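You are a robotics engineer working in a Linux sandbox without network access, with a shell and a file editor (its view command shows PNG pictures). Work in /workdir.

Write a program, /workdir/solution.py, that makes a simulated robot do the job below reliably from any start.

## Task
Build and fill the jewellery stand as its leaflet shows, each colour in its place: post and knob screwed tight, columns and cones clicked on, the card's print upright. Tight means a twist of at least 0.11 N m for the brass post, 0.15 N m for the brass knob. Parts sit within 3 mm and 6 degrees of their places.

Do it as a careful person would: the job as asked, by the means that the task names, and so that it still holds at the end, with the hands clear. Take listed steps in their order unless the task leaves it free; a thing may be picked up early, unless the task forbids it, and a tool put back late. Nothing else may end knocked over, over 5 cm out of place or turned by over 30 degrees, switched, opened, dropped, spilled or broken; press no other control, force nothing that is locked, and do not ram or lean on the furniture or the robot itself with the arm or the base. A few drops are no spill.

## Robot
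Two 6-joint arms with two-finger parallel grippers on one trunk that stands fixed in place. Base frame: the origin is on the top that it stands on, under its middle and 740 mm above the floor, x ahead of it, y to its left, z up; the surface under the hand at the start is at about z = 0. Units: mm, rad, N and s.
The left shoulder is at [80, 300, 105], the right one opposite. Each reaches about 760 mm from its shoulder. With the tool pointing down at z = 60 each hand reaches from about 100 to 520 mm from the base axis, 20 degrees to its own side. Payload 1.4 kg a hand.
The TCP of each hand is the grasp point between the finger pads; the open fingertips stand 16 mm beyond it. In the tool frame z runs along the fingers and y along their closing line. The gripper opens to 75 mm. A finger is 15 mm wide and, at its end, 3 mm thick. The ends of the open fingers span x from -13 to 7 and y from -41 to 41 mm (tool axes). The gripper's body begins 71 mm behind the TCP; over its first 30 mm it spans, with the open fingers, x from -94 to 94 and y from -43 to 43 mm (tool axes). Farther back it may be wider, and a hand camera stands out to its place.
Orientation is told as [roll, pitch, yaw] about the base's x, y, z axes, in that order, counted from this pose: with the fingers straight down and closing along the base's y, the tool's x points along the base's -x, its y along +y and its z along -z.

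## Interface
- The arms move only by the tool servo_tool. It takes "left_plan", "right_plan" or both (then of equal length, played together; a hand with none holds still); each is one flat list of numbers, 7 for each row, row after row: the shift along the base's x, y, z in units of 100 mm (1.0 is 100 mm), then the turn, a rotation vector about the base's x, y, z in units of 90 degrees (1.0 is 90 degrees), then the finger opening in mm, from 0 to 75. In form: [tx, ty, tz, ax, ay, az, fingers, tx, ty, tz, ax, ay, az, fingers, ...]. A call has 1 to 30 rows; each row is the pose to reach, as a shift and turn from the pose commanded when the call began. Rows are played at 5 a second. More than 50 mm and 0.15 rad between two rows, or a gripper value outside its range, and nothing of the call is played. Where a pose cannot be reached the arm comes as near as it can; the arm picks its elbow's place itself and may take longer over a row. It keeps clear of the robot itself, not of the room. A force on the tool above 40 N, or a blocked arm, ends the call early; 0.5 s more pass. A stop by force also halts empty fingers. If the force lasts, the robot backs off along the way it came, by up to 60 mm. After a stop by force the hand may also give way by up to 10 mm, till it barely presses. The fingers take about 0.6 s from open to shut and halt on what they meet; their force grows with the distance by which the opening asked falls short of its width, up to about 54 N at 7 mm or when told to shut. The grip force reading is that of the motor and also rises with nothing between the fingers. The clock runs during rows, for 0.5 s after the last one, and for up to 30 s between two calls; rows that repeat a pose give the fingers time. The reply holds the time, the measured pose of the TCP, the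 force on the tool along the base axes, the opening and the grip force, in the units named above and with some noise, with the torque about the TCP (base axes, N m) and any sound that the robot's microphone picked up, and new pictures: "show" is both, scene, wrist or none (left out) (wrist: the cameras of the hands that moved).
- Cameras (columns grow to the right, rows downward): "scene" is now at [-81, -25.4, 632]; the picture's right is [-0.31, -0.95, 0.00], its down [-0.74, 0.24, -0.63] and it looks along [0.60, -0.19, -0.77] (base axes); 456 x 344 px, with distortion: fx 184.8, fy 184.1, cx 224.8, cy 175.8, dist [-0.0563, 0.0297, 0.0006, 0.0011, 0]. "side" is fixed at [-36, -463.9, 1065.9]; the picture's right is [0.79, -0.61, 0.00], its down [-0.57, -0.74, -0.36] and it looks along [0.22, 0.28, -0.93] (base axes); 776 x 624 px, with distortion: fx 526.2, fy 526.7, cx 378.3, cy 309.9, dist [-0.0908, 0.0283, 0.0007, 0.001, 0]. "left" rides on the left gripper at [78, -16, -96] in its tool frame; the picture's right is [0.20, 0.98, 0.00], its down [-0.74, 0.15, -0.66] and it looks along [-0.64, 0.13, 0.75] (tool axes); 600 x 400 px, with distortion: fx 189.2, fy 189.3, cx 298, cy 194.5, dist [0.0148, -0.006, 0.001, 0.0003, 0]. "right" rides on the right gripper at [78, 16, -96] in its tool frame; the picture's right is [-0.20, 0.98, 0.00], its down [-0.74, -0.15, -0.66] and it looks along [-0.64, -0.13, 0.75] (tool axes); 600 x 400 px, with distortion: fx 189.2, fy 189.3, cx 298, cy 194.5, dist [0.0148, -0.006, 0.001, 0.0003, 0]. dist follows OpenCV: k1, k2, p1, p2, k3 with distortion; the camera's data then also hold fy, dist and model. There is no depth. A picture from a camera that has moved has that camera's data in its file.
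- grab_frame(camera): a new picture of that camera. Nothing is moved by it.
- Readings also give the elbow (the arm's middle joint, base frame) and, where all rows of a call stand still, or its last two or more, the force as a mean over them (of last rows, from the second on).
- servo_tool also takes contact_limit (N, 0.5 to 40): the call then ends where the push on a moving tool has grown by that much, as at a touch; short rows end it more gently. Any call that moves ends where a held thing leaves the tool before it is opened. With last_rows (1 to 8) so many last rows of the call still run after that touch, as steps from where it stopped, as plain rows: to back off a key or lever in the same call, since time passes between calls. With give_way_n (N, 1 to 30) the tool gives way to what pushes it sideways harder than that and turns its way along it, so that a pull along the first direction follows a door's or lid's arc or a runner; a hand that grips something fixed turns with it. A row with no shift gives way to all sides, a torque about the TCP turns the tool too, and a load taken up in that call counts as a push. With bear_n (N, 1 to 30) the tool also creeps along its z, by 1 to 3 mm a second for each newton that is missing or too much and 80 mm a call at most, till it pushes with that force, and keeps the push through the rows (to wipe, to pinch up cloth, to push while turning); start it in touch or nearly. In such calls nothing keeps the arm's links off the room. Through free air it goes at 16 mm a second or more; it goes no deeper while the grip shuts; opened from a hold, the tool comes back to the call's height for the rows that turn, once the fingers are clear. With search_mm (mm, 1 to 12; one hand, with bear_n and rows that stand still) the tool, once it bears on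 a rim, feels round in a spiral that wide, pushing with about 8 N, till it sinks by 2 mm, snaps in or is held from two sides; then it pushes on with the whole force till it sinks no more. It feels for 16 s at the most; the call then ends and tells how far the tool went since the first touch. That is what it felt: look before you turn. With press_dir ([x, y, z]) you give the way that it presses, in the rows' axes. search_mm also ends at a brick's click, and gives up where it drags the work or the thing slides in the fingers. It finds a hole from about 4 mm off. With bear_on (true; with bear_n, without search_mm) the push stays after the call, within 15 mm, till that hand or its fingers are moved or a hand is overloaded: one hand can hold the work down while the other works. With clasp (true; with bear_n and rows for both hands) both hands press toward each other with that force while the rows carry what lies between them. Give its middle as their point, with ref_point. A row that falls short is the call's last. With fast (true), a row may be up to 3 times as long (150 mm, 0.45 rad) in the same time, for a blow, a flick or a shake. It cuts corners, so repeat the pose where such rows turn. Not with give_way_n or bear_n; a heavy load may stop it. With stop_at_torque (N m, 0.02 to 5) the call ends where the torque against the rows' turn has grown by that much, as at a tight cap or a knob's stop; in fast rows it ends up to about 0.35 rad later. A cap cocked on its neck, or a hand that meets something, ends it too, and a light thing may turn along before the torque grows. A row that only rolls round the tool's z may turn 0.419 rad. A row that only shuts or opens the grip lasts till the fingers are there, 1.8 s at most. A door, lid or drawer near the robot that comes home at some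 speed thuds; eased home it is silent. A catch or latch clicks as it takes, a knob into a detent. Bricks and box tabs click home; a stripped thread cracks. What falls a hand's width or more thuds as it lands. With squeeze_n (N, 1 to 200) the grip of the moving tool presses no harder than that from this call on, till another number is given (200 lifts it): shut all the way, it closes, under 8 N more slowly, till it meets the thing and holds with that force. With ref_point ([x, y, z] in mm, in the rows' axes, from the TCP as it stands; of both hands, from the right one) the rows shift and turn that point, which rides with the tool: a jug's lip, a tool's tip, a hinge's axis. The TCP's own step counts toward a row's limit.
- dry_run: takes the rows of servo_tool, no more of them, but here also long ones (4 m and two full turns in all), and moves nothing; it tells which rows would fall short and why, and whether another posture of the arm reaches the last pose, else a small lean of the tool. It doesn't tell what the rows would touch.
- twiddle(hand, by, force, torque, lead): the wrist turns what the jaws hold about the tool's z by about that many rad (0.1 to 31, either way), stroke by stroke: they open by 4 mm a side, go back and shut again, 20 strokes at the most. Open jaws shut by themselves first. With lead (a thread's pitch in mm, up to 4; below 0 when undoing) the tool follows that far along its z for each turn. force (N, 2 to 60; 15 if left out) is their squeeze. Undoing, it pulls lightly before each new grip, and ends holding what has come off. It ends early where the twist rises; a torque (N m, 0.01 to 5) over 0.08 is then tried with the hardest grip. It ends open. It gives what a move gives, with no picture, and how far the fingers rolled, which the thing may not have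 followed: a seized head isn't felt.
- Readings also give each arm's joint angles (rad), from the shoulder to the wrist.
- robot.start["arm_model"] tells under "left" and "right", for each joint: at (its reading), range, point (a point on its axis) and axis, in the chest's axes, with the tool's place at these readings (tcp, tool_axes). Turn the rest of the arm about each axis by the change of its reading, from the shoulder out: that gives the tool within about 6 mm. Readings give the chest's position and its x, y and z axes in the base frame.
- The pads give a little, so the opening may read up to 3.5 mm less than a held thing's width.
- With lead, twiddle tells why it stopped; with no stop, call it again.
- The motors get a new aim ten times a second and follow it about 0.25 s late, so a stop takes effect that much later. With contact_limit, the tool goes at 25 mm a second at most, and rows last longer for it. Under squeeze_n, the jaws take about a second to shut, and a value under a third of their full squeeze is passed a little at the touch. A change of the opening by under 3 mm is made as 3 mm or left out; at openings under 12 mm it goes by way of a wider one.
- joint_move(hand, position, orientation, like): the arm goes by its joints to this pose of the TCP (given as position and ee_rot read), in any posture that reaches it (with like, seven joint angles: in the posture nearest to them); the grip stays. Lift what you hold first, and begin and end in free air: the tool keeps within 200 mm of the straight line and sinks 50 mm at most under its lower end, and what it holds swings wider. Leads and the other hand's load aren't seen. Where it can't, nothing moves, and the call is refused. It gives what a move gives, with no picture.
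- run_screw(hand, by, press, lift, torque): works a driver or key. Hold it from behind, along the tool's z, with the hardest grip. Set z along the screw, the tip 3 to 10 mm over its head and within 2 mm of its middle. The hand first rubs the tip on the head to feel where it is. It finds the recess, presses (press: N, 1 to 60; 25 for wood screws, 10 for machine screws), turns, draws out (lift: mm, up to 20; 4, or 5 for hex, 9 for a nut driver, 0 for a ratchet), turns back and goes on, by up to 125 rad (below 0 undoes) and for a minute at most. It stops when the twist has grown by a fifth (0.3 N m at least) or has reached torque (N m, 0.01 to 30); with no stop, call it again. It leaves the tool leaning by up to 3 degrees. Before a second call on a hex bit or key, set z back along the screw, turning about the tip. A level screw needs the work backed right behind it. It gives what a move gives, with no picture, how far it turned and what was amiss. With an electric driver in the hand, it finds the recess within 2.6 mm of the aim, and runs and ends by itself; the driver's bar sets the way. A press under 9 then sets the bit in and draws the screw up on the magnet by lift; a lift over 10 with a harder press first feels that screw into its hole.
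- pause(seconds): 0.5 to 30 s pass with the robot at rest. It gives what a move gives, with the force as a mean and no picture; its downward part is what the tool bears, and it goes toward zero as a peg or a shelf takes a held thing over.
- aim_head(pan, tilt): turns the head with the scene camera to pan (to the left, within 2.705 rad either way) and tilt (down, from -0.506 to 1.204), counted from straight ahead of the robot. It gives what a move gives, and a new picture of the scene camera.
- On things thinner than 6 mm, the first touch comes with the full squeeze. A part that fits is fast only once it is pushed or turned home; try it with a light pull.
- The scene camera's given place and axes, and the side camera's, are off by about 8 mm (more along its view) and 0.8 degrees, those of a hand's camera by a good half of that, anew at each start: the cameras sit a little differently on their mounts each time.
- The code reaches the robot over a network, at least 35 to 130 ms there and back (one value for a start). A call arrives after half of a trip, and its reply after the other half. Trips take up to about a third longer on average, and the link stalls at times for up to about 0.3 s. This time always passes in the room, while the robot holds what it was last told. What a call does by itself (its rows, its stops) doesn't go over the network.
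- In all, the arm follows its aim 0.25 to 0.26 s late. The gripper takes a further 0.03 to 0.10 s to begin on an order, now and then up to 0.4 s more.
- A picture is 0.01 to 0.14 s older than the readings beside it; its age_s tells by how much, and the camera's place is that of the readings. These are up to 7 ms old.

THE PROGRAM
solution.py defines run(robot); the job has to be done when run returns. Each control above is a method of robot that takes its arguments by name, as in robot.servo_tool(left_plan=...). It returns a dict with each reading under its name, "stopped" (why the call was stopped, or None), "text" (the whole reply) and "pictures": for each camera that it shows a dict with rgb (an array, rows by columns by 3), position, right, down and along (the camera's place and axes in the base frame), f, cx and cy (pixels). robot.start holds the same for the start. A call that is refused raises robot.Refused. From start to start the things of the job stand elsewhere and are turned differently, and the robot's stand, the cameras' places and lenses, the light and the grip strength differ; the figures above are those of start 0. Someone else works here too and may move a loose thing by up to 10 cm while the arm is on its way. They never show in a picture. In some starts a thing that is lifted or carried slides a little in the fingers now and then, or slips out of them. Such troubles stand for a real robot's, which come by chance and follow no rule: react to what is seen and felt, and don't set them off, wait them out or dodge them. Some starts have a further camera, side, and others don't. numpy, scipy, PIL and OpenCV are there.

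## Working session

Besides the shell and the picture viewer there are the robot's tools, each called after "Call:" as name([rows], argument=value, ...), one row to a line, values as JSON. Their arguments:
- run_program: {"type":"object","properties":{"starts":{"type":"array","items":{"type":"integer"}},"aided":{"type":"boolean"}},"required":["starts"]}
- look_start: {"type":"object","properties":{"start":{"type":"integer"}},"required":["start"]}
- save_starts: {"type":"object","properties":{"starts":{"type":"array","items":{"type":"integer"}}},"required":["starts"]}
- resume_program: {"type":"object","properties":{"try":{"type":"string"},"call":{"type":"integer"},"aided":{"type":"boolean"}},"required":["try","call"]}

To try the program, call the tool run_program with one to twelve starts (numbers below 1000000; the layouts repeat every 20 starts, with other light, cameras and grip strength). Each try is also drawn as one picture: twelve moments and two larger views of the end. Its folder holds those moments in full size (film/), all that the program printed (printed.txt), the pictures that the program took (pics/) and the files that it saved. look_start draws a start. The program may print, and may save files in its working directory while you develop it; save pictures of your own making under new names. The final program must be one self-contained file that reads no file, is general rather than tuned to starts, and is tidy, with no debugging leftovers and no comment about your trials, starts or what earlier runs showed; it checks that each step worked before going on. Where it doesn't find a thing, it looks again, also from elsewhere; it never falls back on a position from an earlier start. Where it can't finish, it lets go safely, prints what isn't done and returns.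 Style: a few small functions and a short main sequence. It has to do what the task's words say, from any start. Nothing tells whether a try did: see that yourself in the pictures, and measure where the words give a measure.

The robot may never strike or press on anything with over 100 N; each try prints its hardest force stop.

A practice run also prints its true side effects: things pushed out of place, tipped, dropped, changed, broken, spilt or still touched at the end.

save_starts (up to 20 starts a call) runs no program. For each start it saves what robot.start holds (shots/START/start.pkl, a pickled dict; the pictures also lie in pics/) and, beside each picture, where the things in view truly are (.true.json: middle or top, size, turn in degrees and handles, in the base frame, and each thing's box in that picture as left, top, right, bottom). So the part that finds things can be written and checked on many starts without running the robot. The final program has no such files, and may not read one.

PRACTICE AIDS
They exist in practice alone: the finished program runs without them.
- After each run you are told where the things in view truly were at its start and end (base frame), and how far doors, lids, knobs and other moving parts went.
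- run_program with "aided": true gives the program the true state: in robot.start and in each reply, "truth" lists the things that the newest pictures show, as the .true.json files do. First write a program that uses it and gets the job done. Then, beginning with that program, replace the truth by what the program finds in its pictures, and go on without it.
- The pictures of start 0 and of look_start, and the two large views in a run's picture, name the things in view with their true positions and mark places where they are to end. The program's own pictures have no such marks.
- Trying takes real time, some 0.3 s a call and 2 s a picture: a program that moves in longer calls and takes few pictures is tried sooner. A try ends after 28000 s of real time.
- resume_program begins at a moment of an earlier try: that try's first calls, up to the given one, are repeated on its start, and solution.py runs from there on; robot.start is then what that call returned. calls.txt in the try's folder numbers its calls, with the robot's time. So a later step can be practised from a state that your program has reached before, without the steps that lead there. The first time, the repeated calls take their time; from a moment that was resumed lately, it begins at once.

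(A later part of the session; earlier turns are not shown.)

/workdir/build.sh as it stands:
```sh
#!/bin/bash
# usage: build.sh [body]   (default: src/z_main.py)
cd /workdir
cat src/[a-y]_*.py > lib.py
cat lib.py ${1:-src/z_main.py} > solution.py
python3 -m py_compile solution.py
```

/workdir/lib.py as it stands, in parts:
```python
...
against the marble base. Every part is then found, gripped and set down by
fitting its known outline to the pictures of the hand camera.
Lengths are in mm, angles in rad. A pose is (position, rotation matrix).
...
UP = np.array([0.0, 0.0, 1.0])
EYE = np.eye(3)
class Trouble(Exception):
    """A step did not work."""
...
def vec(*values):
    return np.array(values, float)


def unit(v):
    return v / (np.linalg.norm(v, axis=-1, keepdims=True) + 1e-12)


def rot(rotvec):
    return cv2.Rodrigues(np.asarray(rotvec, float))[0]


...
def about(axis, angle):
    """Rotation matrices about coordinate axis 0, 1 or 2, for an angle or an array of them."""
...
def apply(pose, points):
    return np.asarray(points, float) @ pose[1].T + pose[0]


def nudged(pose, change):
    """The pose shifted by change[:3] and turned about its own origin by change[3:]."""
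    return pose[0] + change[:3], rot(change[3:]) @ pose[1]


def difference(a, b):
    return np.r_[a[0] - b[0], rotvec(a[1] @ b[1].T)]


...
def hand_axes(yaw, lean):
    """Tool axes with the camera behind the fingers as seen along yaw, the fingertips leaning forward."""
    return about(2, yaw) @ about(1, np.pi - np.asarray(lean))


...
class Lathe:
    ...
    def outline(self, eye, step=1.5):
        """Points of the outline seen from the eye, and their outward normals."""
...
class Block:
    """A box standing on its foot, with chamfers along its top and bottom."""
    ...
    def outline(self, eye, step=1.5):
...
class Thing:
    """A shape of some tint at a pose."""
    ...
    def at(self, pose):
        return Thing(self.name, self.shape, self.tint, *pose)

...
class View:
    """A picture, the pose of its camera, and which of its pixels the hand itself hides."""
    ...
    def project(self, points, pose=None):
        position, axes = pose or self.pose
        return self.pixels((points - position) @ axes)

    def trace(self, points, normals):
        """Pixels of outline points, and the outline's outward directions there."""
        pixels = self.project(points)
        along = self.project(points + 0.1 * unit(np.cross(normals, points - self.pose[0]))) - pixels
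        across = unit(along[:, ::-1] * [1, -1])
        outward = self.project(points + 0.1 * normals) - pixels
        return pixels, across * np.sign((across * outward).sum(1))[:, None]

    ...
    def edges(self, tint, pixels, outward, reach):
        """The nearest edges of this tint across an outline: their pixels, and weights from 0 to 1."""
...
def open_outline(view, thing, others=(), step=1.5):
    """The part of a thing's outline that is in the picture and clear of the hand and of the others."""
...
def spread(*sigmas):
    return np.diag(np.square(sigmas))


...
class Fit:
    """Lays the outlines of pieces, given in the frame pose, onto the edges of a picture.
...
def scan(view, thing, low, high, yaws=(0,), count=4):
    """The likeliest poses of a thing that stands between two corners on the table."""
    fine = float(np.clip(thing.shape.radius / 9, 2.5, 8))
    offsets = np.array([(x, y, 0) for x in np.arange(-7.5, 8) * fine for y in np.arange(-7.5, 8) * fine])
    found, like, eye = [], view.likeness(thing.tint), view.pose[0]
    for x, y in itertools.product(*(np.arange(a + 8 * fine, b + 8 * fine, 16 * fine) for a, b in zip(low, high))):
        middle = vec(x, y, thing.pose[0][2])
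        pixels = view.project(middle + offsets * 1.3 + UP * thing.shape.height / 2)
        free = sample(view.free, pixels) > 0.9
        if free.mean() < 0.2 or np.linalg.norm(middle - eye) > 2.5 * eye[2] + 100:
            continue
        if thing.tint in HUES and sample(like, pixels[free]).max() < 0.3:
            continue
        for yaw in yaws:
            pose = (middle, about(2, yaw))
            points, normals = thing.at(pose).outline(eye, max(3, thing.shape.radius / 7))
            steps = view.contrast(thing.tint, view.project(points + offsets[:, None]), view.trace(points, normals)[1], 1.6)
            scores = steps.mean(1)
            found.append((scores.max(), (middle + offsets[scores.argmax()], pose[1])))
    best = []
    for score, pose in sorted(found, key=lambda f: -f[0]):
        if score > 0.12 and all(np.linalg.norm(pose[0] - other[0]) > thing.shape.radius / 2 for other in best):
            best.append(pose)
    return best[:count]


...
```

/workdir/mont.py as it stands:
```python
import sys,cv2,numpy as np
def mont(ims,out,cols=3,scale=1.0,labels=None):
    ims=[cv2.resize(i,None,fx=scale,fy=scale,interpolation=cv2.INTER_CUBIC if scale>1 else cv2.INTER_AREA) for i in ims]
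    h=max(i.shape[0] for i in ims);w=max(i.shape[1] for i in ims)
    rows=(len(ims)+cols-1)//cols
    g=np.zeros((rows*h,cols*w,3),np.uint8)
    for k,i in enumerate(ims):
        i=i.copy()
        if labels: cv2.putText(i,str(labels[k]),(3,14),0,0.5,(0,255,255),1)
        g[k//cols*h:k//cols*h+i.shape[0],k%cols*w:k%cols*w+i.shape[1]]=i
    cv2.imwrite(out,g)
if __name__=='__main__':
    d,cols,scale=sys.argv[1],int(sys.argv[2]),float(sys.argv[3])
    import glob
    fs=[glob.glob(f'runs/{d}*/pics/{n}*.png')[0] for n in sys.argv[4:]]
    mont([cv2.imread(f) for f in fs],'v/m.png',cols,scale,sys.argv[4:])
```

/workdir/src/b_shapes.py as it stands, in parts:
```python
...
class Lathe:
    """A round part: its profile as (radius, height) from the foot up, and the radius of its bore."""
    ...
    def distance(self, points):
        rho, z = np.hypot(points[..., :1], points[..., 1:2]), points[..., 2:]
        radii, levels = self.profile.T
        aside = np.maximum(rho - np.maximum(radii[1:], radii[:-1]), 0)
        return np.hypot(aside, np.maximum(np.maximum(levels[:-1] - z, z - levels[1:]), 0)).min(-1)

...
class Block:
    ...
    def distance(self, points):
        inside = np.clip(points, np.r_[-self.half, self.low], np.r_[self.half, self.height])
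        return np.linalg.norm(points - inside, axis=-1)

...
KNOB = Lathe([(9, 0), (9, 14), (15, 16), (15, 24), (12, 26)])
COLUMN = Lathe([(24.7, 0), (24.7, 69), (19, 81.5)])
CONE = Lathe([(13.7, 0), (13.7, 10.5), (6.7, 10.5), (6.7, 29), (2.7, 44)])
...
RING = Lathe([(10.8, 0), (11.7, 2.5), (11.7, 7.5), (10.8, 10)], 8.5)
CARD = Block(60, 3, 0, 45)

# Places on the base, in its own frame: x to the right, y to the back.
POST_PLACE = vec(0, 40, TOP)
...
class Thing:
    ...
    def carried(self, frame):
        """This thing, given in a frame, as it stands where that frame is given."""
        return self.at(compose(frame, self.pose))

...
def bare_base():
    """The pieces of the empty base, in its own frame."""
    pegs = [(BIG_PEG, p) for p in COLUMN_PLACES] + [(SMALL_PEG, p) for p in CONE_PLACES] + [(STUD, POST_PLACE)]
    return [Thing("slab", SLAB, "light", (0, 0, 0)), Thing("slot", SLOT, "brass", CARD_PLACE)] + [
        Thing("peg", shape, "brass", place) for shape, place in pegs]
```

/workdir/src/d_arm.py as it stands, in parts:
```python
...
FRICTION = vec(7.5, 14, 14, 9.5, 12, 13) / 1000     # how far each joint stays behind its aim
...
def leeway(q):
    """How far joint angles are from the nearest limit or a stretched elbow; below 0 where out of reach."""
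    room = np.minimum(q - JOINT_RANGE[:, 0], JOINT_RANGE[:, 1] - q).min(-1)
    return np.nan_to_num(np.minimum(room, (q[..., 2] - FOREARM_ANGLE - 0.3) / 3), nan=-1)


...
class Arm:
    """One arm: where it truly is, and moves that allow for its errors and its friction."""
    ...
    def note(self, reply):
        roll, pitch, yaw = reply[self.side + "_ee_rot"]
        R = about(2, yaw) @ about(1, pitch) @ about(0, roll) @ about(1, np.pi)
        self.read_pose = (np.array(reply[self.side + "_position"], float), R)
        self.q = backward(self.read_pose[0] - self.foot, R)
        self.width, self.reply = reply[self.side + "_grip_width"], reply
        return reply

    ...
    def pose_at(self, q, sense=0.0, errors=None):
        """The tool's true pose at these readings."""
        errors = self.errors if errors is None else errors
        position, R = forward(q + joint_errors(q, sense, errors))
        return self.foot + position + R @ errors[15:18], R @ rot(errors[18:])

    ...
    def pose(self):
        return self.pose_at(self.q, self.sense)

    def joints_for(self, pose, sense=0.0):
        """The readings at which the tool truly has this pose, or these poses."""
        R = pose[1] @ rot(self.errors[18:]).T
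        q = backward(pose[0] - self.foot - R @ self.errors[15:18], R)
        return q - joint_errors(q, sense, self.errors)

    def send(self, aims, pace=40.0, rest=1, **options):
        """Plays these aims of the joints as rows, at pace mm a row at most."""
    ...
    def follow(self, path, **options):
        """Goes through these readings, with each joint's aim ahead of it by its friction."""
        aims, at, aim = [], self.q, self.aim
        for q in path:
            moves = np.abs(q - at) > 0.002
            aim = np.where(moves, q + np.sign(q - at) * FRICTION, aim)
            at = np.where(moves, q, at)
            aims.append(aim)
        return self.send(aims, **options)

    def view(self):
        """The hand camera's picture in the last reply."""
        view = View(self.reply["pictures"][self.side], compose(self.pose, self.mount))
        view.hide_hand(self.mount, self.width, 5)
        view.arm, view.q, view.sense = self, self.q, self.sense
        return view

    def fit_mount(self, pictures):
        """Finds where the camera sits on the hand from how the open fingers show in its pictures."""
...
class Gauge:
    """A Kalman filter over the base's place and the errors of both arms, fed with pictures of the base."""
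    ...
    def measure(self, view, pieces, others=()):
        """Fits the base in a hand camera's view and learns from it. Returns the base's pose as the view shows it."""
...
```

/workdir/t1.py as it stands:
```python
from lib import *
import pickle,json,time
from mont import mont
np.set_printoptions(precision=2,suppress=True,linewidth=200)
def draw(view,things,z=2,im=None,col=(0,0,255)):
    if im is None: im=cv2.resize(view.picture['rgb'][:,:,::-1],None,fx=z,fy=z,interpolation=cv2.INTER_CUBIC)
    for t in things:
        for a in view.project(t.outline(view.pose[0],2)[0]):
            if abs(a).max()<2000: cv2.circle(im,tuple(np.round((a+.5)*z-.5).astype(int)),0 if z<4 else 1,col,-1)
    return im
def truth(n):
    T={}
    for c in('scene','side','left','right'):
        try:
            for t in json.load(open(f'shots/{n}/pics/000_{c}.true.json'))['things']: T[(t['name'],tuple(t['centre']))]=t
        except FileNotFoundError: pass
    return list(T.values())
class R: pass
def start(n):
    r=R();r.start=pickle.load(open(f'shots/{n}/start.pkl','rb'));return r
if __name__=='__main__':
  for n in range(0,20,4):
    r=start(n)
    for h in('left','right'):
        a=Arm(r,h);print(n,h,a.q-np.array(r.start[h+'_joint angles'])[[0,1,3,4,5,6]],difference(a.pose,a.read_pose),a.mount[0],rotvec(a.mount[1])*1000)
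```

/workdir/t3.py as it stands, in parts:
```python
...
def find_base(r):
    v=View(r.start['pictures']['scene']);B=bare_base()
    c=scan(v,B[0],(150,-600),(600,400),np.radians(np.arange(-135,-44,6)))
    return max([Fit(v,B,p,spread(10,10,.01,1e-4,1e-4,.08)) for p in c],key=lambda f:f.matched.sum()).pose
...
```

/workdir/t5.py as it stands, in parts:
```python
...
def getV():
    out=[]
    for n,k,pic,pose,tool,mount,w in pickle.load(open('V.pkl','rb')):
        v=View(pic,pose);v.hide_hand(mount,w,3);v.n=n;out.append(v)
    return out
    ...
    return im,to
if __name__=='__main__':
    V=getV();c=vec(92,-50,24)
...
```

View /workdir/v/m.png

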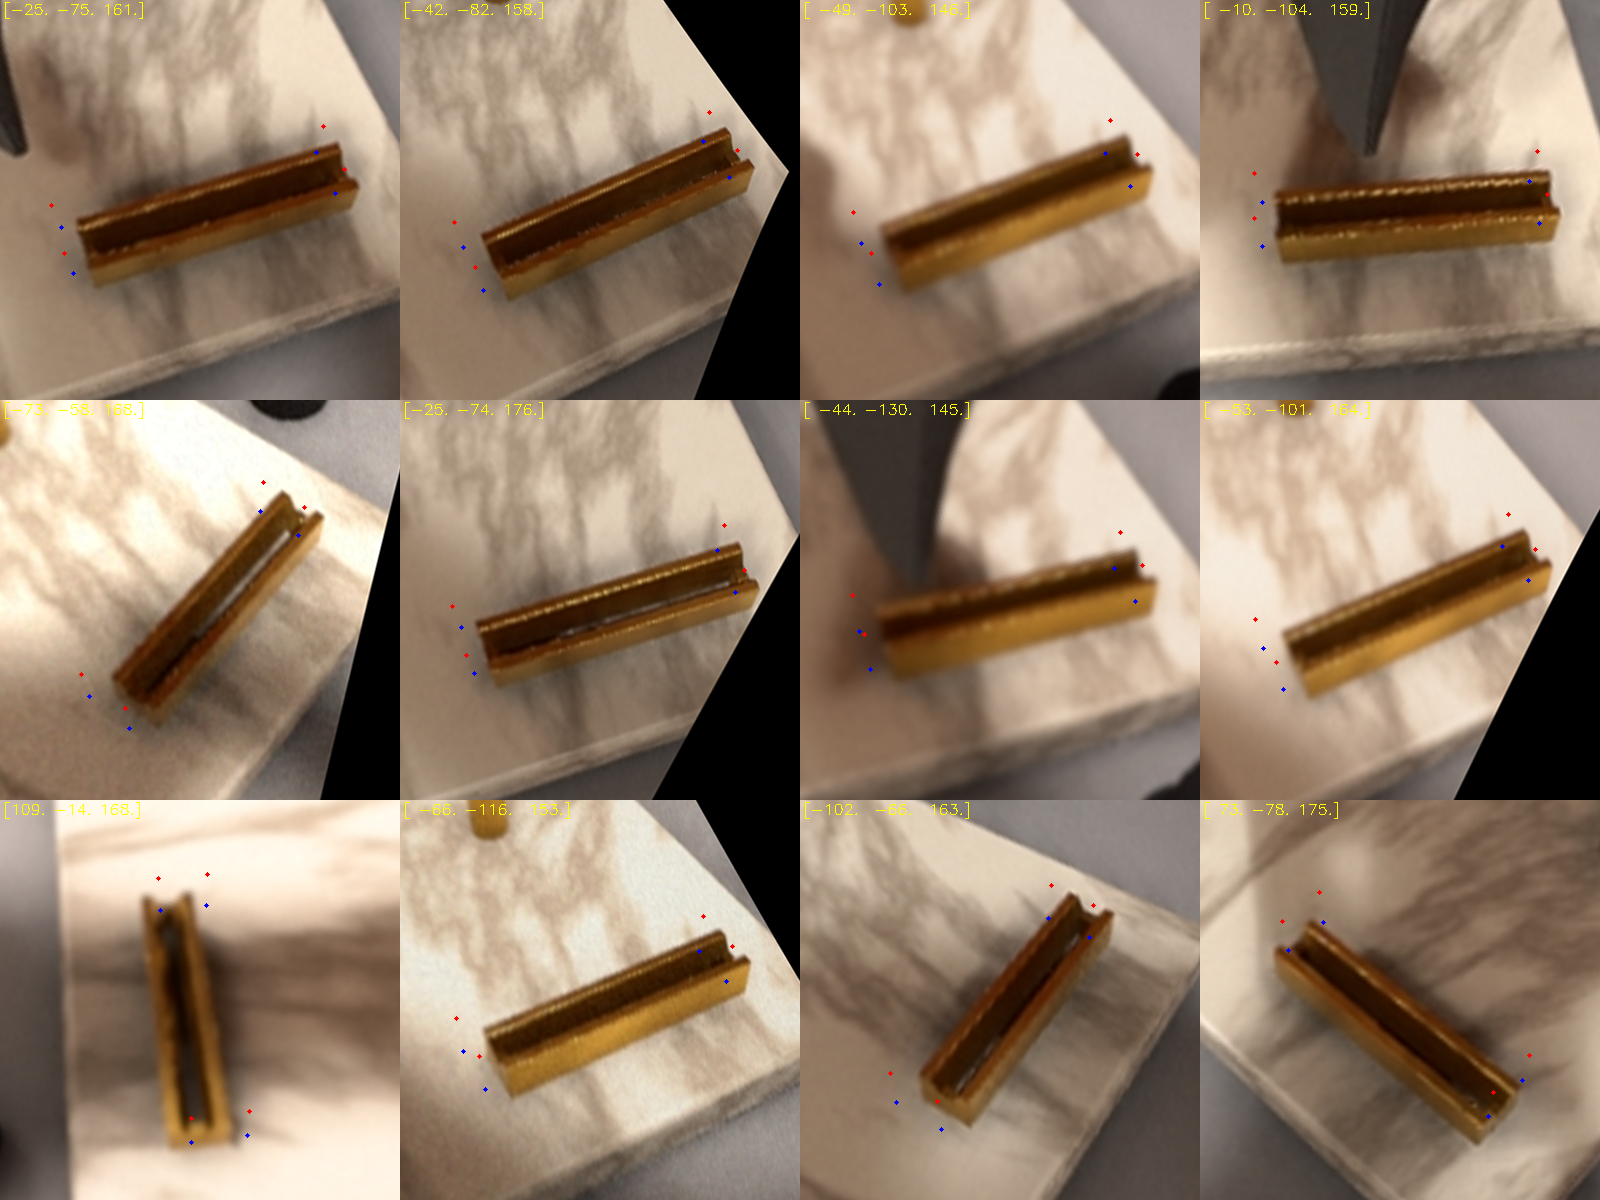

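```bash
cd /workdir; cat > shapefit.py <<'E'
from t5 import *
from scipy.optimize import least_squares
from scipy.spatial import cKDTree
def shapefit(make,x0,views,sig=None,reaches=(4,3,2,2,1.5),others=lambda v:[],verbose=True):
    """make(x,view)->things ; ICP on the outline"""
    x0=np.array(x0,float);x=x0.copy();sig=np.ones(len(x))*5 if sig is None else np.array(sig,float)
    for reach in reaches:
        A=[];b=[]
        for v in views:
            T=make(x,v);D=[make(x+e*.05,v) for e in np.eye(len(x))]
            for i,t in enumerate(T):
                P,N=open_outline(v,t,T+others(v),1.0)
                if len(P)<3: continue
                px,o=v.trace(P,N);f,w=v.edges(t.tint,px,o,reach);r=((px-f)*o).sum(1);J=np.zeros((len(P),len(x)))
                for k,d in enumerate(D):
                    P2,N2=d[i].outline(v.pose[0],1.0)
                    j=cKDTree(np.c_[P2,N2*5]).query(np.c_[P,N*5])[1]
                    P2=P+N*((P2[j]-P)*(N+N2[j])/2).sum(1)[:,None]
                    J[:,k]=np.clip(((v.project(P2)-px)*o).sum(1)/.05,-4,4)
                w=np.sqrt(w/(1+(4*r/reach)**2));A.append(J*w[:,None]);b.append(r*w)
        A=np.vstack(A);b=np.concatenate(b);H=A.T@A+np.diag(1/sig**2)
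        x=x-np.linalg.solve(H,A.T@b+(x-x0)/sig**2)
        if verbose: print(reach,len(b),(b!=0).mean().round(2),np.sqrt((b[b!=0]**2).mean()).round(2),x)
    return x
if __name__=='__main__':
    V=getV();c=vec(92,-50,24);V=[v for v in V if np.linalg.norm(v.pose[0]-c)<270]
    x=shapefit(lambda x,v:[Thing('s',Block(x[2],x[3],0,x[4]),'brass',(x[0],x[1],TOP))],[95,-55,68,11,12],V)
E
python3 shapefit.py
```

```text
4 10213 0.92 0.73 [ 95.09 -54.84  67.48  12.93  11.51]
3 10466 0.92 0.42 [ 95.1  -54.86  67.41  13.54  11.35]
2 10583 0.85 0.26 [ 95.1  -54.89  67.42  13.67  11.36]
2 10578 0.85 0.25 [ 95.1  -54.89  67.43  13.72  11.36]
1.5 10579 0.81 0.2 [ 95.1  -54.9   67.44  13.73  11.38]
```

```bash
cd /workdir; sed -i 's/^SLOT = .*/SLOT = Block(67.5, 13.7, 0, 11.4)/; s/^CARD_PLACE = .*/CARD_PLACE = vec(95, -55, TOP)/' src/b_shapes.py; cat src/[a-y]_*.py > lib.py; cat > t6.py <<'E'
from t1 import *
def ground(v,x0,x1,y0,y1,s,z=0):
    X,Y=np.meshgrid(np.arange(x1,x0,-1/s),np.arange(y1,y0,-1/s),indexing='ij')
    m=v.project(np.stack([X,Y,z+0*X],-1)).astype(np.float32)
    im=cv2.remap(v.picture['rgb'][:,:,::-1],m[...,0],m[...,1],cv2.INTER_CUBIC)
    for x in range(-100,800,100):
        for y in range(-800,500,100):
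            p=(int((y1-y)*s),int((x1-x)*s));cv2.drawMarker(im,p,(0,0,255),0,6)
            if y==-100: cv2.putText(im,str(x),p,0,.4,(255,0,0))
            if x==0: cv2.putText(im,str(y),p,0,.4,(255,0,0))
    return im
if __name__=='__main__':
  ims=[ground(View(start(n).start['pictures']['scene']),-100,720,-800,400,.65) for n in(1,6,10,13)]
  mont(ims,'v/m.png',2)
E
python3 t6.py
```

```text
(no output)
```

View /workdir/v/m.png

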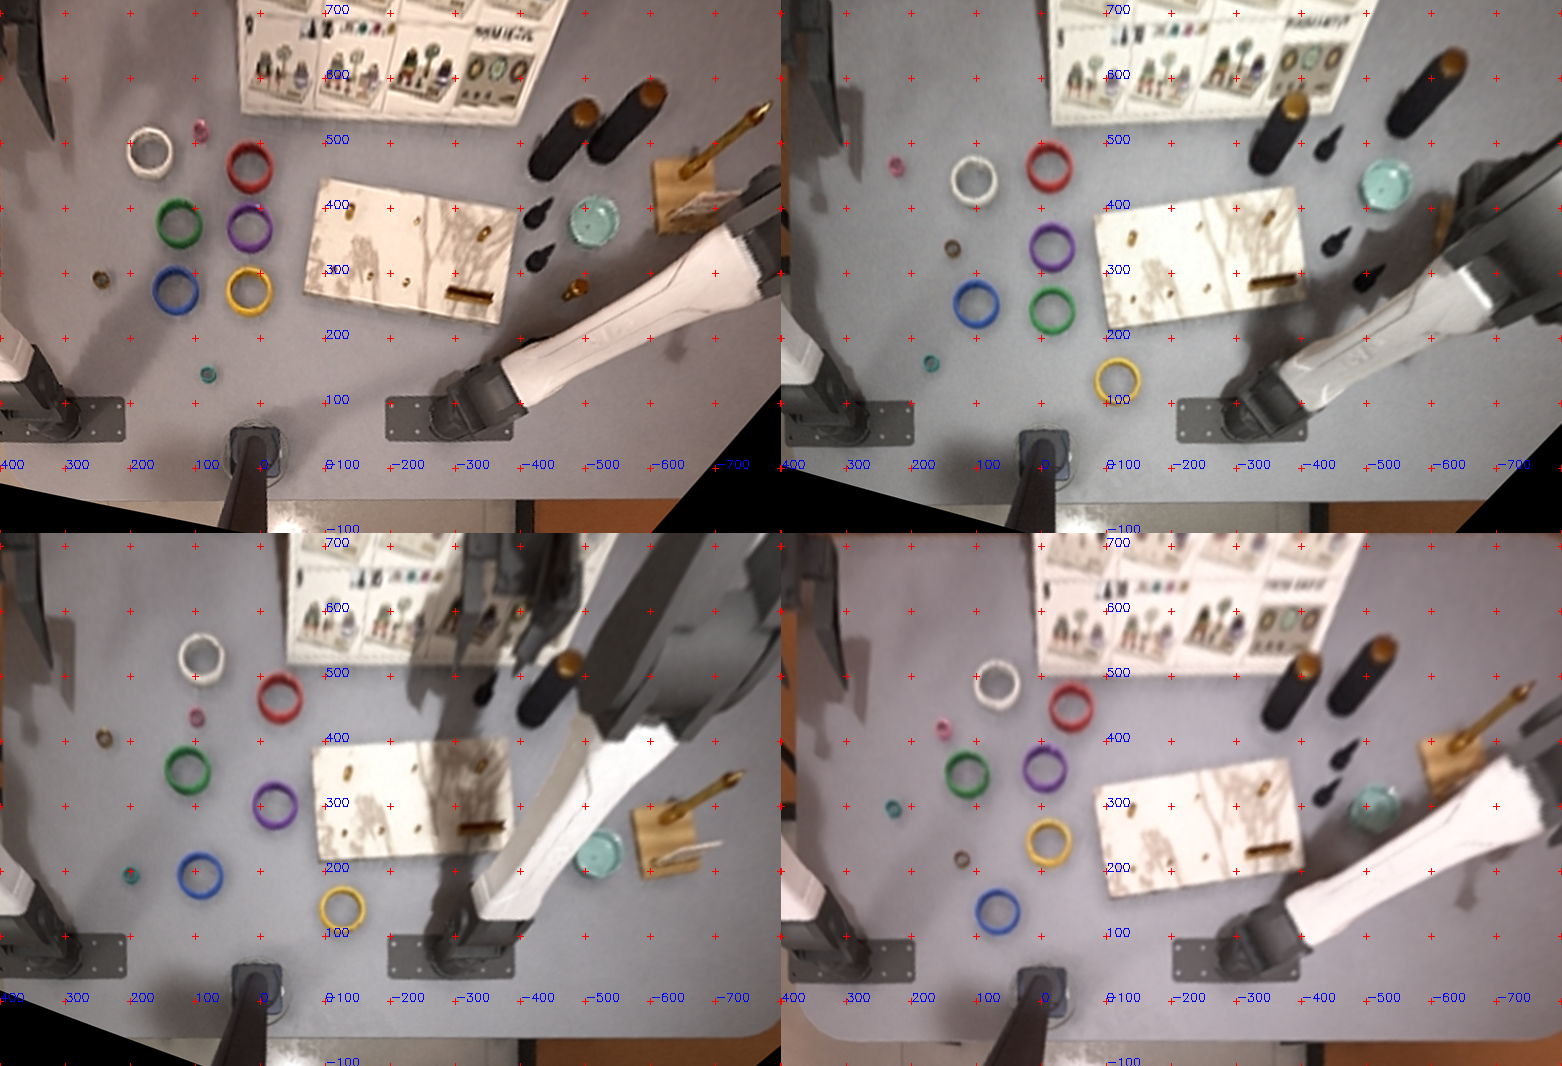

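```bash
cd /workdir; sed -i 's/pose = (middle, about(2, yaw))/pose = (middle, about(2, yaw) @ thing.pose[1])/' src/c_vision.py; cat src/[a-y]_*.py > lib.py; cat > t7.py <<'E'
from shapefit import *
from t3 import find_base
def leaf(x,v=None):
    R=about(2,x[2]/100-np.pi/2)@about(0,np.pi/2-x[3]/100)
    return [Thing('l',Block(x[4],x[5],0,3),'light',vec(x[0],x[1],x[6])+R@vec(0,x[5]/2,0),R)]
ims=[]
for n in (0,1,2,5,6,8,13,18):
    r=start(n);vs=[View(r.start['pictures'][c]) for c in('scene','side') if c in r.start['pictures']]
    best=None
    for tilt in(15,25,35,45):
        t=leaf([0,0,0,tilt,420,297,0])[0]
        for p in scan(vs[0],t,(450,-500),(800,100),np.radians([-6,-3,0,3,6]),1):
            f=Fit(vs[0],[t.at((np.zeros(3),EYE))],p,spread(10,10,5,.01,.1,.05))
            if best is None or f.matched.sum()>best.matched.sum(): best=f
    p=best.pose;foot=apply(p,[0,-148.5,0]);tilt=np.arcsin(p[1][2,2]);yaw=np.arctan2(p[1][1,0],p[1][0,0])+np.pi/2
    x=shapefit(leaf,[foot[0],foot[1],yaw*100,tilt*100,420,297,foot[2]],vs[:1],[10,10,5,10,5,5,2],verbose=False)
    print(n,best.share,foot,tilt,yaw,x,find_base(r)[0]);ims.append(draw(vs[0],leaf(x),1))
mont(ims,'v/m.png',4,.8)
E
python3 t7.py
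```

```text
0 0.9710144927536232 [ 523.31 -267.32   11.78] 0.5261573907923249 -0.01066404434427981 [ 523.16 -265.74   -3.1    51.8   416.09  297.5    11.37] [ 298.27 -225.55   -0.  ]
1 0.9971014492753624 [ 524.1  -180.77   14.42] 0.5286523897464698 -0.01814339288990352 [ 523.91 -178.18   -5.06   50.31  414.08  297.5    13.78] [ 324.44 -225.27   -0.  ]
2 0.9681159420289855 [ 513.8  -292.94   -1.95] 0.5317103623139023 -0.010340580855740855 [ 513.82 -291.62   -3.17   53.08  416.43  297.35   -2.33] [ 334.71 -236.71   -0.  ]
5 0.991304347826087 [ 514.32 -237.13   22.28] 0.5376141419792995 0.0071570971424725904 [ 514.08 -236.16   -0.16   53.16  417.76  297.34   22.03] [ 313.29 -239.02   -0.  ]
6 0.9681159420289855 [ 519.56 -224.99   18.61] 0.5180084304744265 0.05860086019249722 [ 519.17 -224.15    4.88   51.42  417.94  297.43   18.39] [ 316.42 -240.91   -0.  ]
8 0.9942028985507246 [ 510.   -250.73   12.2 ] 0.52633231422869 0.02626173099270579 [ 510.12 -248.62   -0.97   51.77  413.83  297.61   11.56] [ 303.98 -235.55   -0.  ]
13 0.9768115942028985 [ 505.34 -205.75   -0.65] 0.5284285262137741 0.03231097375003733 [ 505.04 -204.27    1.06   52.77  416.93  297.44   -0.98] [ 263.22 -239.48   -0.  ]
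18 1.0 [ 520.34 -218.53   -3.06] 0.5211302536793697 0.05206059479306746 [ 520.41 -217.39    3.1    52.12  416.94  297.25   -3.38] [ 329.86 -248.21   -0.  ]
```

View /workdir/v/m.png

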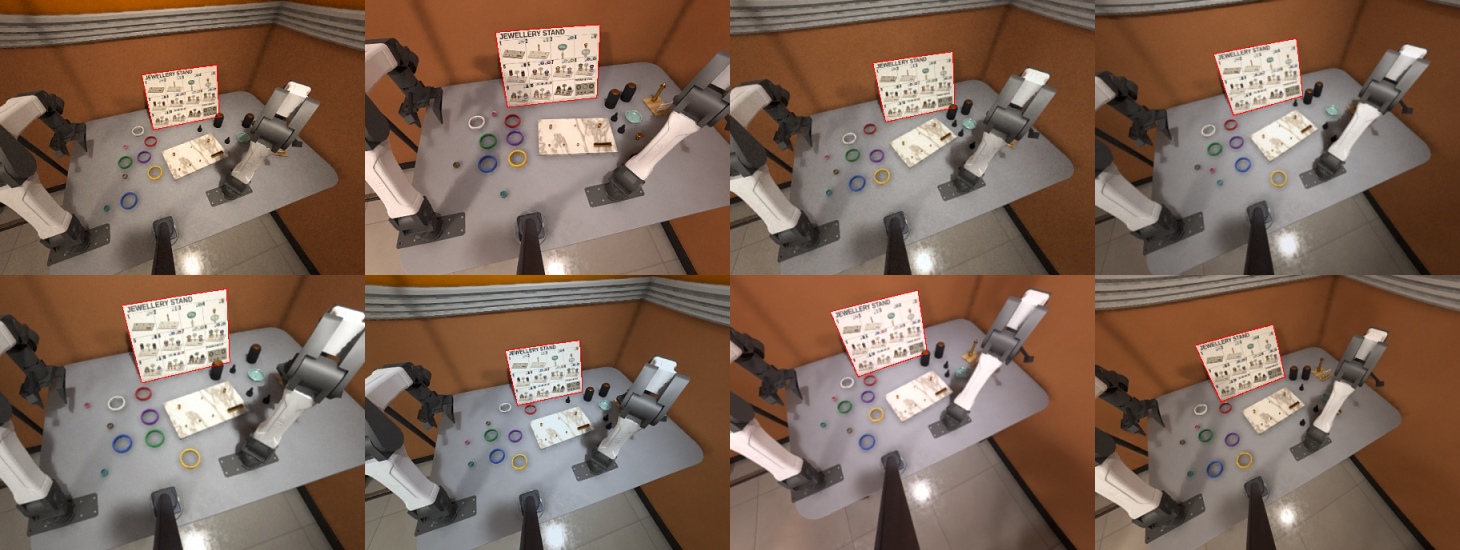

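```bash
cd /workdir; python3 - <<'E'
s=open('src/b_shapes.py').read()
s=s.replace('''CARD = Block(60, 3, 0, 45)
''','''CARD = Block(60, 3, 0, 45)
LEAFLET = Block(418, 297, 0, 3)
''')
open('src/b_shapes.py','w').write(s)
s=open('src/d_arm.py').read()
s=s.replace('''            moves = np.abs(q - at) > 0.002
            aim = np.where(moves, q + np.sign(q - at) * FRICTION, aim)
            at = np.where(moves, q, at)
            aims.append(aim)
        return self.send(aims, **options)
''','''            way, moves = np.sign(q - at), np.abs(q - at) > 0.002
            aim = np.where(moves, q + way * FRICTION, aim)
            at = np.where(moves, q, at)
            aims.append(aim)
        return self.send(aims, **options)

    def line(self, pose, step=8.0):
        """Readings along the straight way to a pose."""
        change = difference(pose, self.pose)
        count = 1 + int(max(np.linalg.norm(change[:3]) / step, np.linalg.norm(change[3:]) / 0.08))
        poses = [nudged(self.pose, change * k / count) for k in range(1, count + 1)]
        sense = np.sign(self.joints_for(pose) - self.q)
        path = self.joints_for(tuple(map(np.array, zip(*poses))), sense)
        if leeway(path).min() < -0.02:
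            raise Trouble("a pose is out of reach")
        return path

    def slide(self, pose, **options):
        return self.follow(self.line(pose), **options)

    def balls(self, opening=None):
        """Balls (x, y, z, radius) that stand for the hand and what it holds, in the tool frame."""
        balls = [(x, y, -88, 20) for x in (-74, -44, -13) for y in (-40, 0, 40)]
        balls += [(-44, 0, z, 38) for z in (-125, -165, -205)] + [(30, 0, -108, 16), (78, self.mount[0][1], -103, 25)]
        for z, count in ((14, 2), (5, 3), (-6, 4), (-18, 4), (-33, 4), (-50, 4)):
            r = np.interp(-z, (-16, 15, 52), (2.5, 6.5, 22)) / 2
            y = (self.opening if opening is None else opening) / 2 + r
            balls += [(x, s * y, z, r) for x in np.linspace(7 - r, 0.9 * z - 20.6 + r, count) for s in (1, -1)]
        return np.array(balls, float)
''')
open('src/d_arm.py','w').write(s)
E
cat > src/e_plan.py <<'E'


# ---------------------------------------------------------------- ways through the air

def stacked(poses):
    return tuple(np.array(column) for column in zip(*poses))


def balls_of(thing):
    balls = thing.shape.balls()
    return np.c_[apply(thing.pose, balls[:, :3]), balls[:, 3]]


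def clearance(poses, balls, things, floor=0.0):
    """For each pose, the least gap between the balls that it carries and the things or the table; 40 at most."""
    centres = poses[0][:, None] + balls[:, :3] @ poses[1].transpose(0, 2, 1)
    radii = np.broadcast_to(balls[:, 3], centres.shape[:2])
    gaps = np.minimum(centres[..., 2] - radii - floor, 40)
    for thing in things:
        size = np.hypot(thing.shape.radius, thing.shape.height / 2) + 40 + radii
        near = ((centres - apply(thing.pose, UP * thing.shape.height / 2)) ** 2).sum(-1) < size ** 2
        if near.any():
            gaps[near] = np.minimum(gaps[near], thing.distance(centres[near]) - radii[near])
    return gaps.min(1)


def raised(arm, pose, height):
    """Readings for the pose lifted to a height; it leans out and draws in as much as that takes."""
    out = (pose[0] - arm.foot) * [1, 1, 0]
    position = np.r_[pose[0][:2], max(pose[0][2], height)]
    spare = np.linalg.norm(out) - 260
    options = sorted(itertools.product(np.arange(0, 0.85, 0.07), np.linspace(0, 1, 6)), key=lambda o: o[0] + o[1])
    poses = [(position - pull * spare * unit(out), rot(-tilt * np.cross(UP, unit(out))) @ pose[1])
             for tilt, pull in options]
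    q = arm.joints_for(stacked(poses))
    return q[np.argmax(np.minimum(leeway(q), 0.04))]


def route(arm, goal, things):
    """Readings along the lowest of a few ways to the goal that keeps clear of the things, and its shortfall."""
    balls = np.vstack([arm.balls()] + [balls_of(arm.held)] * bool(arm.held) if arm.held else [arm.balls()])
    end, best = arm.joints_for(goal), None
    if leeway(end) < -0.02:
        raise Trouble("a pose is out of reach")
    for height in (0, 100, 150, 200, 250, 300):
        corners = [arm.q] + [raised(arm, pose, height) for pose in (arm.pose, goal) if pose[0][2] < height] + [end]
        if np.isnan(corners).any():
            continue
        path = np.vstack([arm.q] + [np.linspace(a, b, 2 + int(np.abs(b - a) @ vec(25, 25, 25, 15, 15, 8)))[1:]
                                    for a, b in zip(corners, corners[1:])])
        poses = arm.pose_at(path)
        gaps = clearance(poses, balls, things)
        gone = np.r_[0, np.cumsum(np.linalg.norm(np.diff(poses[0], axis=0), axis=1))]
        wanted = np.minimum(np.minimum(gaps[0] + 0.15 * gone, gaps[-1] + 0.15 * (gone[-1] - gone)), 25)
        shortfall = (wanted - gaps).max()
        if best is None or shortfall < best[1] - 2:
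            best = corners[1:], shortfall
        if shortfall < 2:
            break
    return best


def viewpoint(arm, target, turn, lean, height):
    """The tool pose from which the hand camera, at this height, has the target in clear view."""
    yaw = np.arctan2(*(target - arm.foot)[1::-1]) + turn
    R = hand_axes(yaw, lean)
    camera = target + about(2, yaw) @ vec(-(height - target[2]) * np.tan(lean + 0.33), 0, height - target[2])
    return camera - R @ arm.mount[0], R
E
cat > src/f_cell.py <<'E'


# ---------------------------------------------------------------- the workplace

TABLE = (vec(40, -780), vec(680, 380))


def robot_parts():
    parts = [Thing("mast", Lathe([(45, 0), (45, 50), (25, 50), (25, 600)]), None, (0, 0, 0))]
    for y in (300, -300):
        parts += [Thing("plate", Block(72, 200, 0, 20), None, (60, y, 0)),
                  Thing("shoulder", Lathe([(48, 0), (48, 150)]), None, (60, y, 0))]
    return parts


class Cell:
    """What is known of the table: the base with what is built on it, the loose parts and the fixtures."""

    def __init__(self, robot):
        self.robot, self.left, self.right = robot, Arm(robot, "left"), Arm(robot, "right")
        self.built, self.loose, self.fixtures = bare_base(), [], robot_parts()
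        scene = View(robot.start["pictures"]["scene"])
        self.gauge = Gauge([self.right, self.left], self.find_base(scene))
        self.find_leaflet(scene)

    def find_base(self, view):
        poses = scan(view, self.built[0], *TABLE, np.radians(np.arange(-138, -41, 6)))
        fits = [Fit(view, self.built, pose, spread(10, 10, 1e-3, 1e-5, 1e-5, 0.08)) for pose in poses]
        return max(fits, key=lambda fit: fit.matched.sum()).pose

    def find_leaflet(self, view):
        leaflet = Thing("leaflet", LEAFLET, "light", (0, 0, 137), about(2, -np.pi / 2) @ about(0, np.pi / 3))
        poses = scan(view, leaflet, vec(450, -500), vec(800, 100), np.radians([-9, -6, -3, 0, 3, 6, 9]), 2)
        flat = [leaflet.at((np.zeros(3), EYE))]
        fits = [Fit(view, flat, pose, spread(10, 10, 3, 0.01, 0.02, 0.05)) for pose in poses]
        self.fixtures += [leaflet.at(fit.pose) for fit in fits if fit.share > 0.6][:1]

    def things(self, without=None):
        stand = [piece.carried(self.gauge.base) for piece in self.built]
        return [thing for thing in stand + self.loose + self.fixtures if thing is not without]

    def travel(self, arm, goal, **options):
        corners, shortfall = route(arm, goal, self.things())
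        if shortfall > 2: print("SHORTFALL", shortfall)
        return arm.follow(corners, **options)

    def can_stand(self, arm, pose, margin=25):
        return leeway(arm.joints_for(pose)) > 0.03 and clearance(stacked([pose]), arm.balls(), self.things())[0] > margin

    def calibrate(self, arm, target, angles):
        """Looks at the base from several sides and learns the arm's errors from that."""
        shots = []
        for pose in [viewpoint(arm, target, *angle) for angle in angles]:
            if self.can_stand(arm, pose):
                self.travel(arm, pose, show="wrist")
                shots.append((arm.reply, arm.aim))
        arm.fit_mount([reply["pictures"][arm.side] for reply, _ in shots])
        views = []
        for reply, arm.aim in shots:
            arm.note(reply)
            views.append(arm.view())
            p = self.gauge.measure(views[-1], self.built)
            f = self.gauge.last
            print(arm.side, p is not None, f.open, f.matched, round(f.share, 2), (f.change * [1, 1, 1, 1e3, 1e3, 1e3]).round(1))
        return views
E
sed -i 's/    balls = np.vstack(\[arm.balls()\] + \[balls_of(arm.held)\] \* bool(arm.held) if arm.held else \[arm.balls()\])/    balls = np.vstack([arm.balls(), balls_of(arm.held)]) if arm.held else arm.balls()/' src/e_plan.py
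cat > devlog.py <<'E'


import pickle
np.set_printoptions(precision=1, suppress=True, linewidth=200)
class Tap:
    """records all calls"""
    def __init__(self, robot):
        self._r, self.log, self.start, self.Refused = robot, [], robot.start, robot.Refused
    def __getattr__(self, name):
        def call(**k):
            r = getattr(self._r, name)(**k)
            self.log.append((name, k, r))
            return r
        return call
def truths(robot, reply=None):
    return (reply or robot.start).get("truth", [])
E
cat > x1.py <<'E'
def run(robot):
    robot=Tap(robot); c=Cell(robot); a=c.right; b=c.gauge.base[0]
    a.follow([raised(a,a.pose,220)])
    c.calibrate(a,b,[(0,.3,300),(-.9,.15,250),(-1.4,.35,230),(0,0,230),(1.4,.35,230),(.8,.15,250),(0,.5,260)])
    print(a.errors*1e3,c.gauge.base[0])
    card=[t for t in truths(robot) if t['name']=='price card'];print(card)
    p=vec(*card[0]['centre'])*[1,1,0];yaw=np.radians(card[0]['yaw']);post=p+about(2,yaw)@vec(0,45,0)
    c.loose.append(Thing('post',Lathe([(14,0),(14,135)]),None,post));c.loose.append(Thing('card',Lathe([(35,0),(35,55)]),None,p))
    for t in truths(robot):
        if t['name'] in('bangle column','ring cone'): c.loose.append(Thing('x',COLUMN if 'col' in t['name'] else CONE,None,vec(*t['centre'])*[1,1,0]))
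    V=[]
    def shot(tag,pose,m=22):
        if c.can_stand(a,pose,m):
            c.travel(a,pose,show='wrist');v=a.view();V.append((tag,v.picture,v.pose,a.mount,a.width));return v
    for turn in(0,.8,1.5,-.8,-1.5):
        for lean,h in((0,250),(.3,240),(.55,200),(.8,170)):
            shot('holder',viewpoint(a,(p+post)/2+UP*40,turn,lean,h))
    v=shot('s',viewpoint(a,vec(230,-470,0),0,.2,300))
    k=scan(v,Thing('knob',KNOB,'brass',(0,0,0)),vec(120,-580),vec(360,-380));print([x[0] for x in k])
    for turn in(0,1.2,-1.2):
        for lean,h in((.1,170),(.45,150),(.75,130)):
            shot('knob',viewpoint(a,k[0][0]+UP*10,turn,lean,h),15)
    pickle.dump((V,k,p,yaw),open('views.pkl','wb'))
    # friction trials
    rng=np.random.default_rng(1);F=[]
    for i in range(14):
        pos=apply(c.gauge.base,[rng.uniform(-110,110),rng.uniform(-55,45),rng.uniform(70,100)]);R=hand_axes(rng.uniform(-1.3,1.3),rng.uniform(0,.3))
        if not c.can_stand(a,(pos+UP*30,R),10): continue
        def rec(tag,f,goal):
            q0,aim0=a.q,a.aim;f();F.append((tag,q0,aim0,a.joints_for(goal,a.sense),a.aim,a.q));return difference(a.pose,goal)[:3]
        g=(pos+UP*30,R);e=[rec('travel',lambda:c.travel(a,g),g)]
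        g=(pos+np.r_[rng.normal(size=2)*2,8],R);e.append(rec('down',lambda:a.slide(g,pace=15),g))
        for j in range(3): e.append(rec('fix',lambda:a.slide(g),g))
        g=(g[0]-UP*12,R);e.append(rec('down2',lambda:a.slide(g,pace=5),g))
        print(*e)
    pickle.dump(F,open('fric.pkl','wb'))
E
cat devlog.py x1.py > /tmp/b.py; ./build.sh /tmp/b.py
```

```text
(no output)
```

Call:
run_program(starts=[1,10], aided=true)

```text
start 1: the program crashed; ended at 14 s after 6 calls; force stops 0; side effects: none; picture: runs/005_start1/film.png
truly, at the start (base frame, mm): marble base middle [306.0, -234.0, 19.0], turned -99.0 degrees; red bangle middle [435.0, 6.0, 8.0], turned 177.0 degrees; yellow bangle middle [249.0, 8.0, 8.0], turned -176.0 degrees; green bangle middle [351.0, 113.0, 8.0], turned -170.0 degrees; blue bangle middle [251.0, 119.0, 8.0], turned 172.0 degrees; white bangle middle [454.0, 155.0, 8.0], turned -179.0 degrees; purple bangle middle [345.0, 7.0, 8.0], turned -179.0 degrees; gold ring middle [270.0, 233.0, 5.0], turned 166.0 degrees; pink ring middle [491.0, 81.0, 5.0], turned -177.0 degrees; teal ring middle [127.0, 72.0, 5.0], turned -167.0 degrees; trinket dish middle [352.0, -512.0, 8.0], turned -158.0 degrees; price card middle [364.0, -662.0, 31.0], turned -85.0 degrees; bangle column middle [447.0, -445.0, 41.0], turned -105.0 degrees; bangle column middle [473.0, -536.0, 41.0], turned -85.0 degrees; ring cone middle [166.0, -424.0, 22.0], turned -104.0 degrees; ring cone middle [297.0, -431.0, 22.0], turned -101.0 degrees
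truly, at the end (base frame, mm): marble base middle [306.0, -234.0, 19.0], turned -99.0 degrees; red bangle middle [435.0, 6.0, 8.0], turned 177.0 degrees; yellow bangle middle [249.0, 8.0, 8.0], turned -176.0 degrees; green bangle middle [351.0, 113.0, 8.0], turned -170.0 degrees; blue bangle middle [251.0, 119.0, 8.0], turned 172.0 degrees; white bangle middle [454.0, 155.0, 8.0], turned -179.0 degrees; purple bangle middle [345.0, 7.0, 8.0], turned -179.0 degrees; gold ring middle [270.0, 233.0, 5.0], turned 166.0 degrees; pink ring middle [491.0, 81.0, 5.0], turned -177.0 degrees; teal ring middle [127.0, 72.0, 5.0], turned -167.0 degrees; trinket dish middle [352.0, -512.0, 8.0], turned -158.0 degrees; price card middle [364.0, -662.0, 31.0], turned -85.0 degrees; bangle column middle [447.0, -445.0, 41.0], turned -105.0 degrees; bangle column middle [473.0, -536.0, 41.0], turned -85.0 degrees; ring cone middle [166.0, -424.0, 22.0], turned -104.0 degrees; ring cone middle [297.0, -431.0, 22.0], turned -101.0 degrees
right True [240 118  49  54  17  29  29  29] [231  94  49  54  17  29  29  29] 0.94 [-12.1  -8.3   2.5  -8.8 -26.7  26.2]
right True [216  87  49  49  29  29  29  29] [214  47  44  49  25  23  28  25] 0.88 [-0.9 -1.2 -1.4  1.   0.1  1.6]
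right True [213  42  56  49  29  29  29  29] [208  25  56  40  29  29  29  29] 0.93 [-0.  -0.5 -0.3 -1.7  1.7  0.1]
right True [310 120  54  54  29  29  29  31] [280 108  53  54  26  26  29   0] 0.88 [-0.4 -2.7 -0.2  2.4 12.2 -3.4]
[ -13.1   -7.1   10.9   18.6  -14.9    2.1   -1.     0.1    0.7   -0.1   -1.4   -1.9   10.9    0.2    4.1 -260.1  222.5  477.8   -0.1   -0.7   -0. ] [ 301.3 -235.8   -0. ]
[{'name': 'price card', 'centre': [364.0, -662.0, 31.0], 'size': [60.0, 3.0, 45.0], 'yaw': -85.0, 'tilt': 0, 'foot_top_z': [8.0, 53.0]}]
Traceback (most recent call last):
  File "solution.py", line 869, in run
    shot('holder',viewpoint(a,(p+post)/2+UP*40,turn,lean,h))
    ~~~~^^^^^^^^^^^^^^^^^^^^^^^^^^^^^^^^^^^^^^^^^^^^^^^^^^^^
  File "solution.py", line 866, in shot
    c.travel(a,pose,show='wrist');v=a.view();V.append((tag,v.picture,v.pose,a.mount,a.width));return v
    ~~~~~~~~^^^^^^^^^^^^^^^^^^^^^
  File "solution.py", line 816, in travel
    return arm.follow(corners, **options)
           ~~~~~~~~~~^^^^^^^^^^^^^^^^^^^^
  File "solution.py", line 617, in follow
    return self.send(aims, **options)
           ~~~~~~~~~^^^^^^^^^^^^^^^^^
  File "solution.py", line 598, in send
    reply = self.note(self.robot.servo_tool(**{self.side + "_plan": plan}, **wanted))
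                      ~~~~~~~~~~~~~~~~~~~~~^^^^^^^^^^^^^^^^^^^^^^^^^^^^^^^^^^^^^^^^^
  File "solution.py", line 847, in call
    r = getattr(self._r, name)(**k)
Refused: row 10 steps farther than a row can; nothing moved

start 10: the program crashed; ended at 30 s after 13 calls; force stops 0; side effects: none; picture: runs/005_start10/film.png
truly, at the start (base frame, mm): marble base middle [296.0, -236.0, 19.0], turned -86.0 degrees; red bangle middle [450.0, -35.0, 8.0], turned -176.0 degrees; yellow bangle middle [129.0, -128.0, 8.0], turned -171.0 degrees; green bangle middle [339.0, 106.0, 8.0], turned -171.0 degrees; blue bangle middle [180.0, 87.0, 8.0], turned 157.0 degrees; white bangle middle [505.0, 83.0, 8.0], turned 178.0 degrees; purple bangle middle [287.0, -26.0, 8.0], turned -173.0 degrees; gold ring middle [388.0, 232.0, 5.0], turned 176.0 degrees; pink ring middle [422.0, 92.0, 5.0], turned 157.0 degrees; teal ring middle [182.0, 193.0, 5.0], turned -169.0 degrees; trinket dish middle [215.0, -522.0, 8.0], turned -175.0 degrees; price card middle [208.0, -640.0, 31.0], turned -80.0 degrees; bangle column middle [439.0, -426.0, 41.0], turned -88.0 degrees; bangle column middle [491.0, -517.0, 41.0], turned -80.0 degrees; ring cone middle [116.0, -368.0, 22.0], turned -126.0 degrees; ring cone middle [291.0, -456.0, 22.0], turned -81.0 degrees
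truly, at the end (base frame, mm): marble base middle [296.0, -236.0, 19.0], turned -86.0 degrees; red bangle middle [450.0, -35.0, 8.0], turned -176.0 degrees; yellow bangle middle [129.0, -128.0, 8.0], turned -171.0 degrees; green bangle middle [339.0, 106.0, 8.0], turned -171.0 degrees; blue bangle middle [180.0, 87.0, 8.0], turned 157.0 degrees; white bangle middle [505.0, 83.0, 8.0], turned 178.0 degrees; purple bangle middle [287.0, -26.0, 8.0], turned -173.0 degrees; gold ring middle [388.0, 232.0, 5.0], turned 176.0 degrees; pink ring middle [422.0, 92.0, 5.0], turned 157.0 degrees; teal ring middle [182.0, 193.0, 5.0], turned -169.0 degrees; trinket dish middle [215.0, -522.0, 8.0], turned -175.0 degrees; price card middle [208.0, -640.0, 31.0], turned -80.0 degrees; bangle column middle [439.0, -426.0, 41.0], turned -88.0 degrees; bangle column middle [491.0, -517.0, 41.0], turned -80.0 degrees; ring cone middle [116.0, -368.0, 22.0], turned -126.0 degrees; ring cone middle [291.0, -456.0, 22.0], turned -81.0 degrees
right True [230 118  49  56   0  29  29  29] [211  99  49  56   0  29  29  24] 0.92 [-16.2  -7.9  -3.1  -5.7  49.6  39.2]
right True [183 122  50  49  29  29  29  29] [176  81  42  45  24  21  29  29] 0.86 [-0.9  0.2  1.7  8.4 11.8  3.2]
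right True [219  36  56  49  29  29  29  29] [206  25  52  49  29  29  29  23] 0.93 [-1.4 -0.5 -0.7  0.4  2.3 -0.4]
[  -4.3    2.4   -9.9  -47.3   12.5   20.2   -1.1   -0.6   -0.5    0.1   -1.7   -1.5   -1.    -0.     2.5 -833.8  249.7  626.7    5.     0.8    0.7] [ 311.3 -238.6   -0. ]
[{'name': 'price card', 'centre': [208.0, -640.0, 31.0], 'size': [60.0, 3.0, 45.0], 'yaw': -80.0, 'tilt': 0, 'foot_top_z': [8.0, 53.0]}]
Traceback (most recent call last):
  File "solution.py", line 871, in run
    k=scan(v,Thing('knob',KNOB,'brass',(0,0,0)),vec(120,-580),vec(360,-380));print([x[0] for x in k])
  File "solution.py", line 474, in scan
    found, like, eye = [], view.likeness(thing.tint), view.pose[0]
                           ^^^^^^^^^^^^^
AttributeError: 'NoneType' object has no attribute 'likeness'
```

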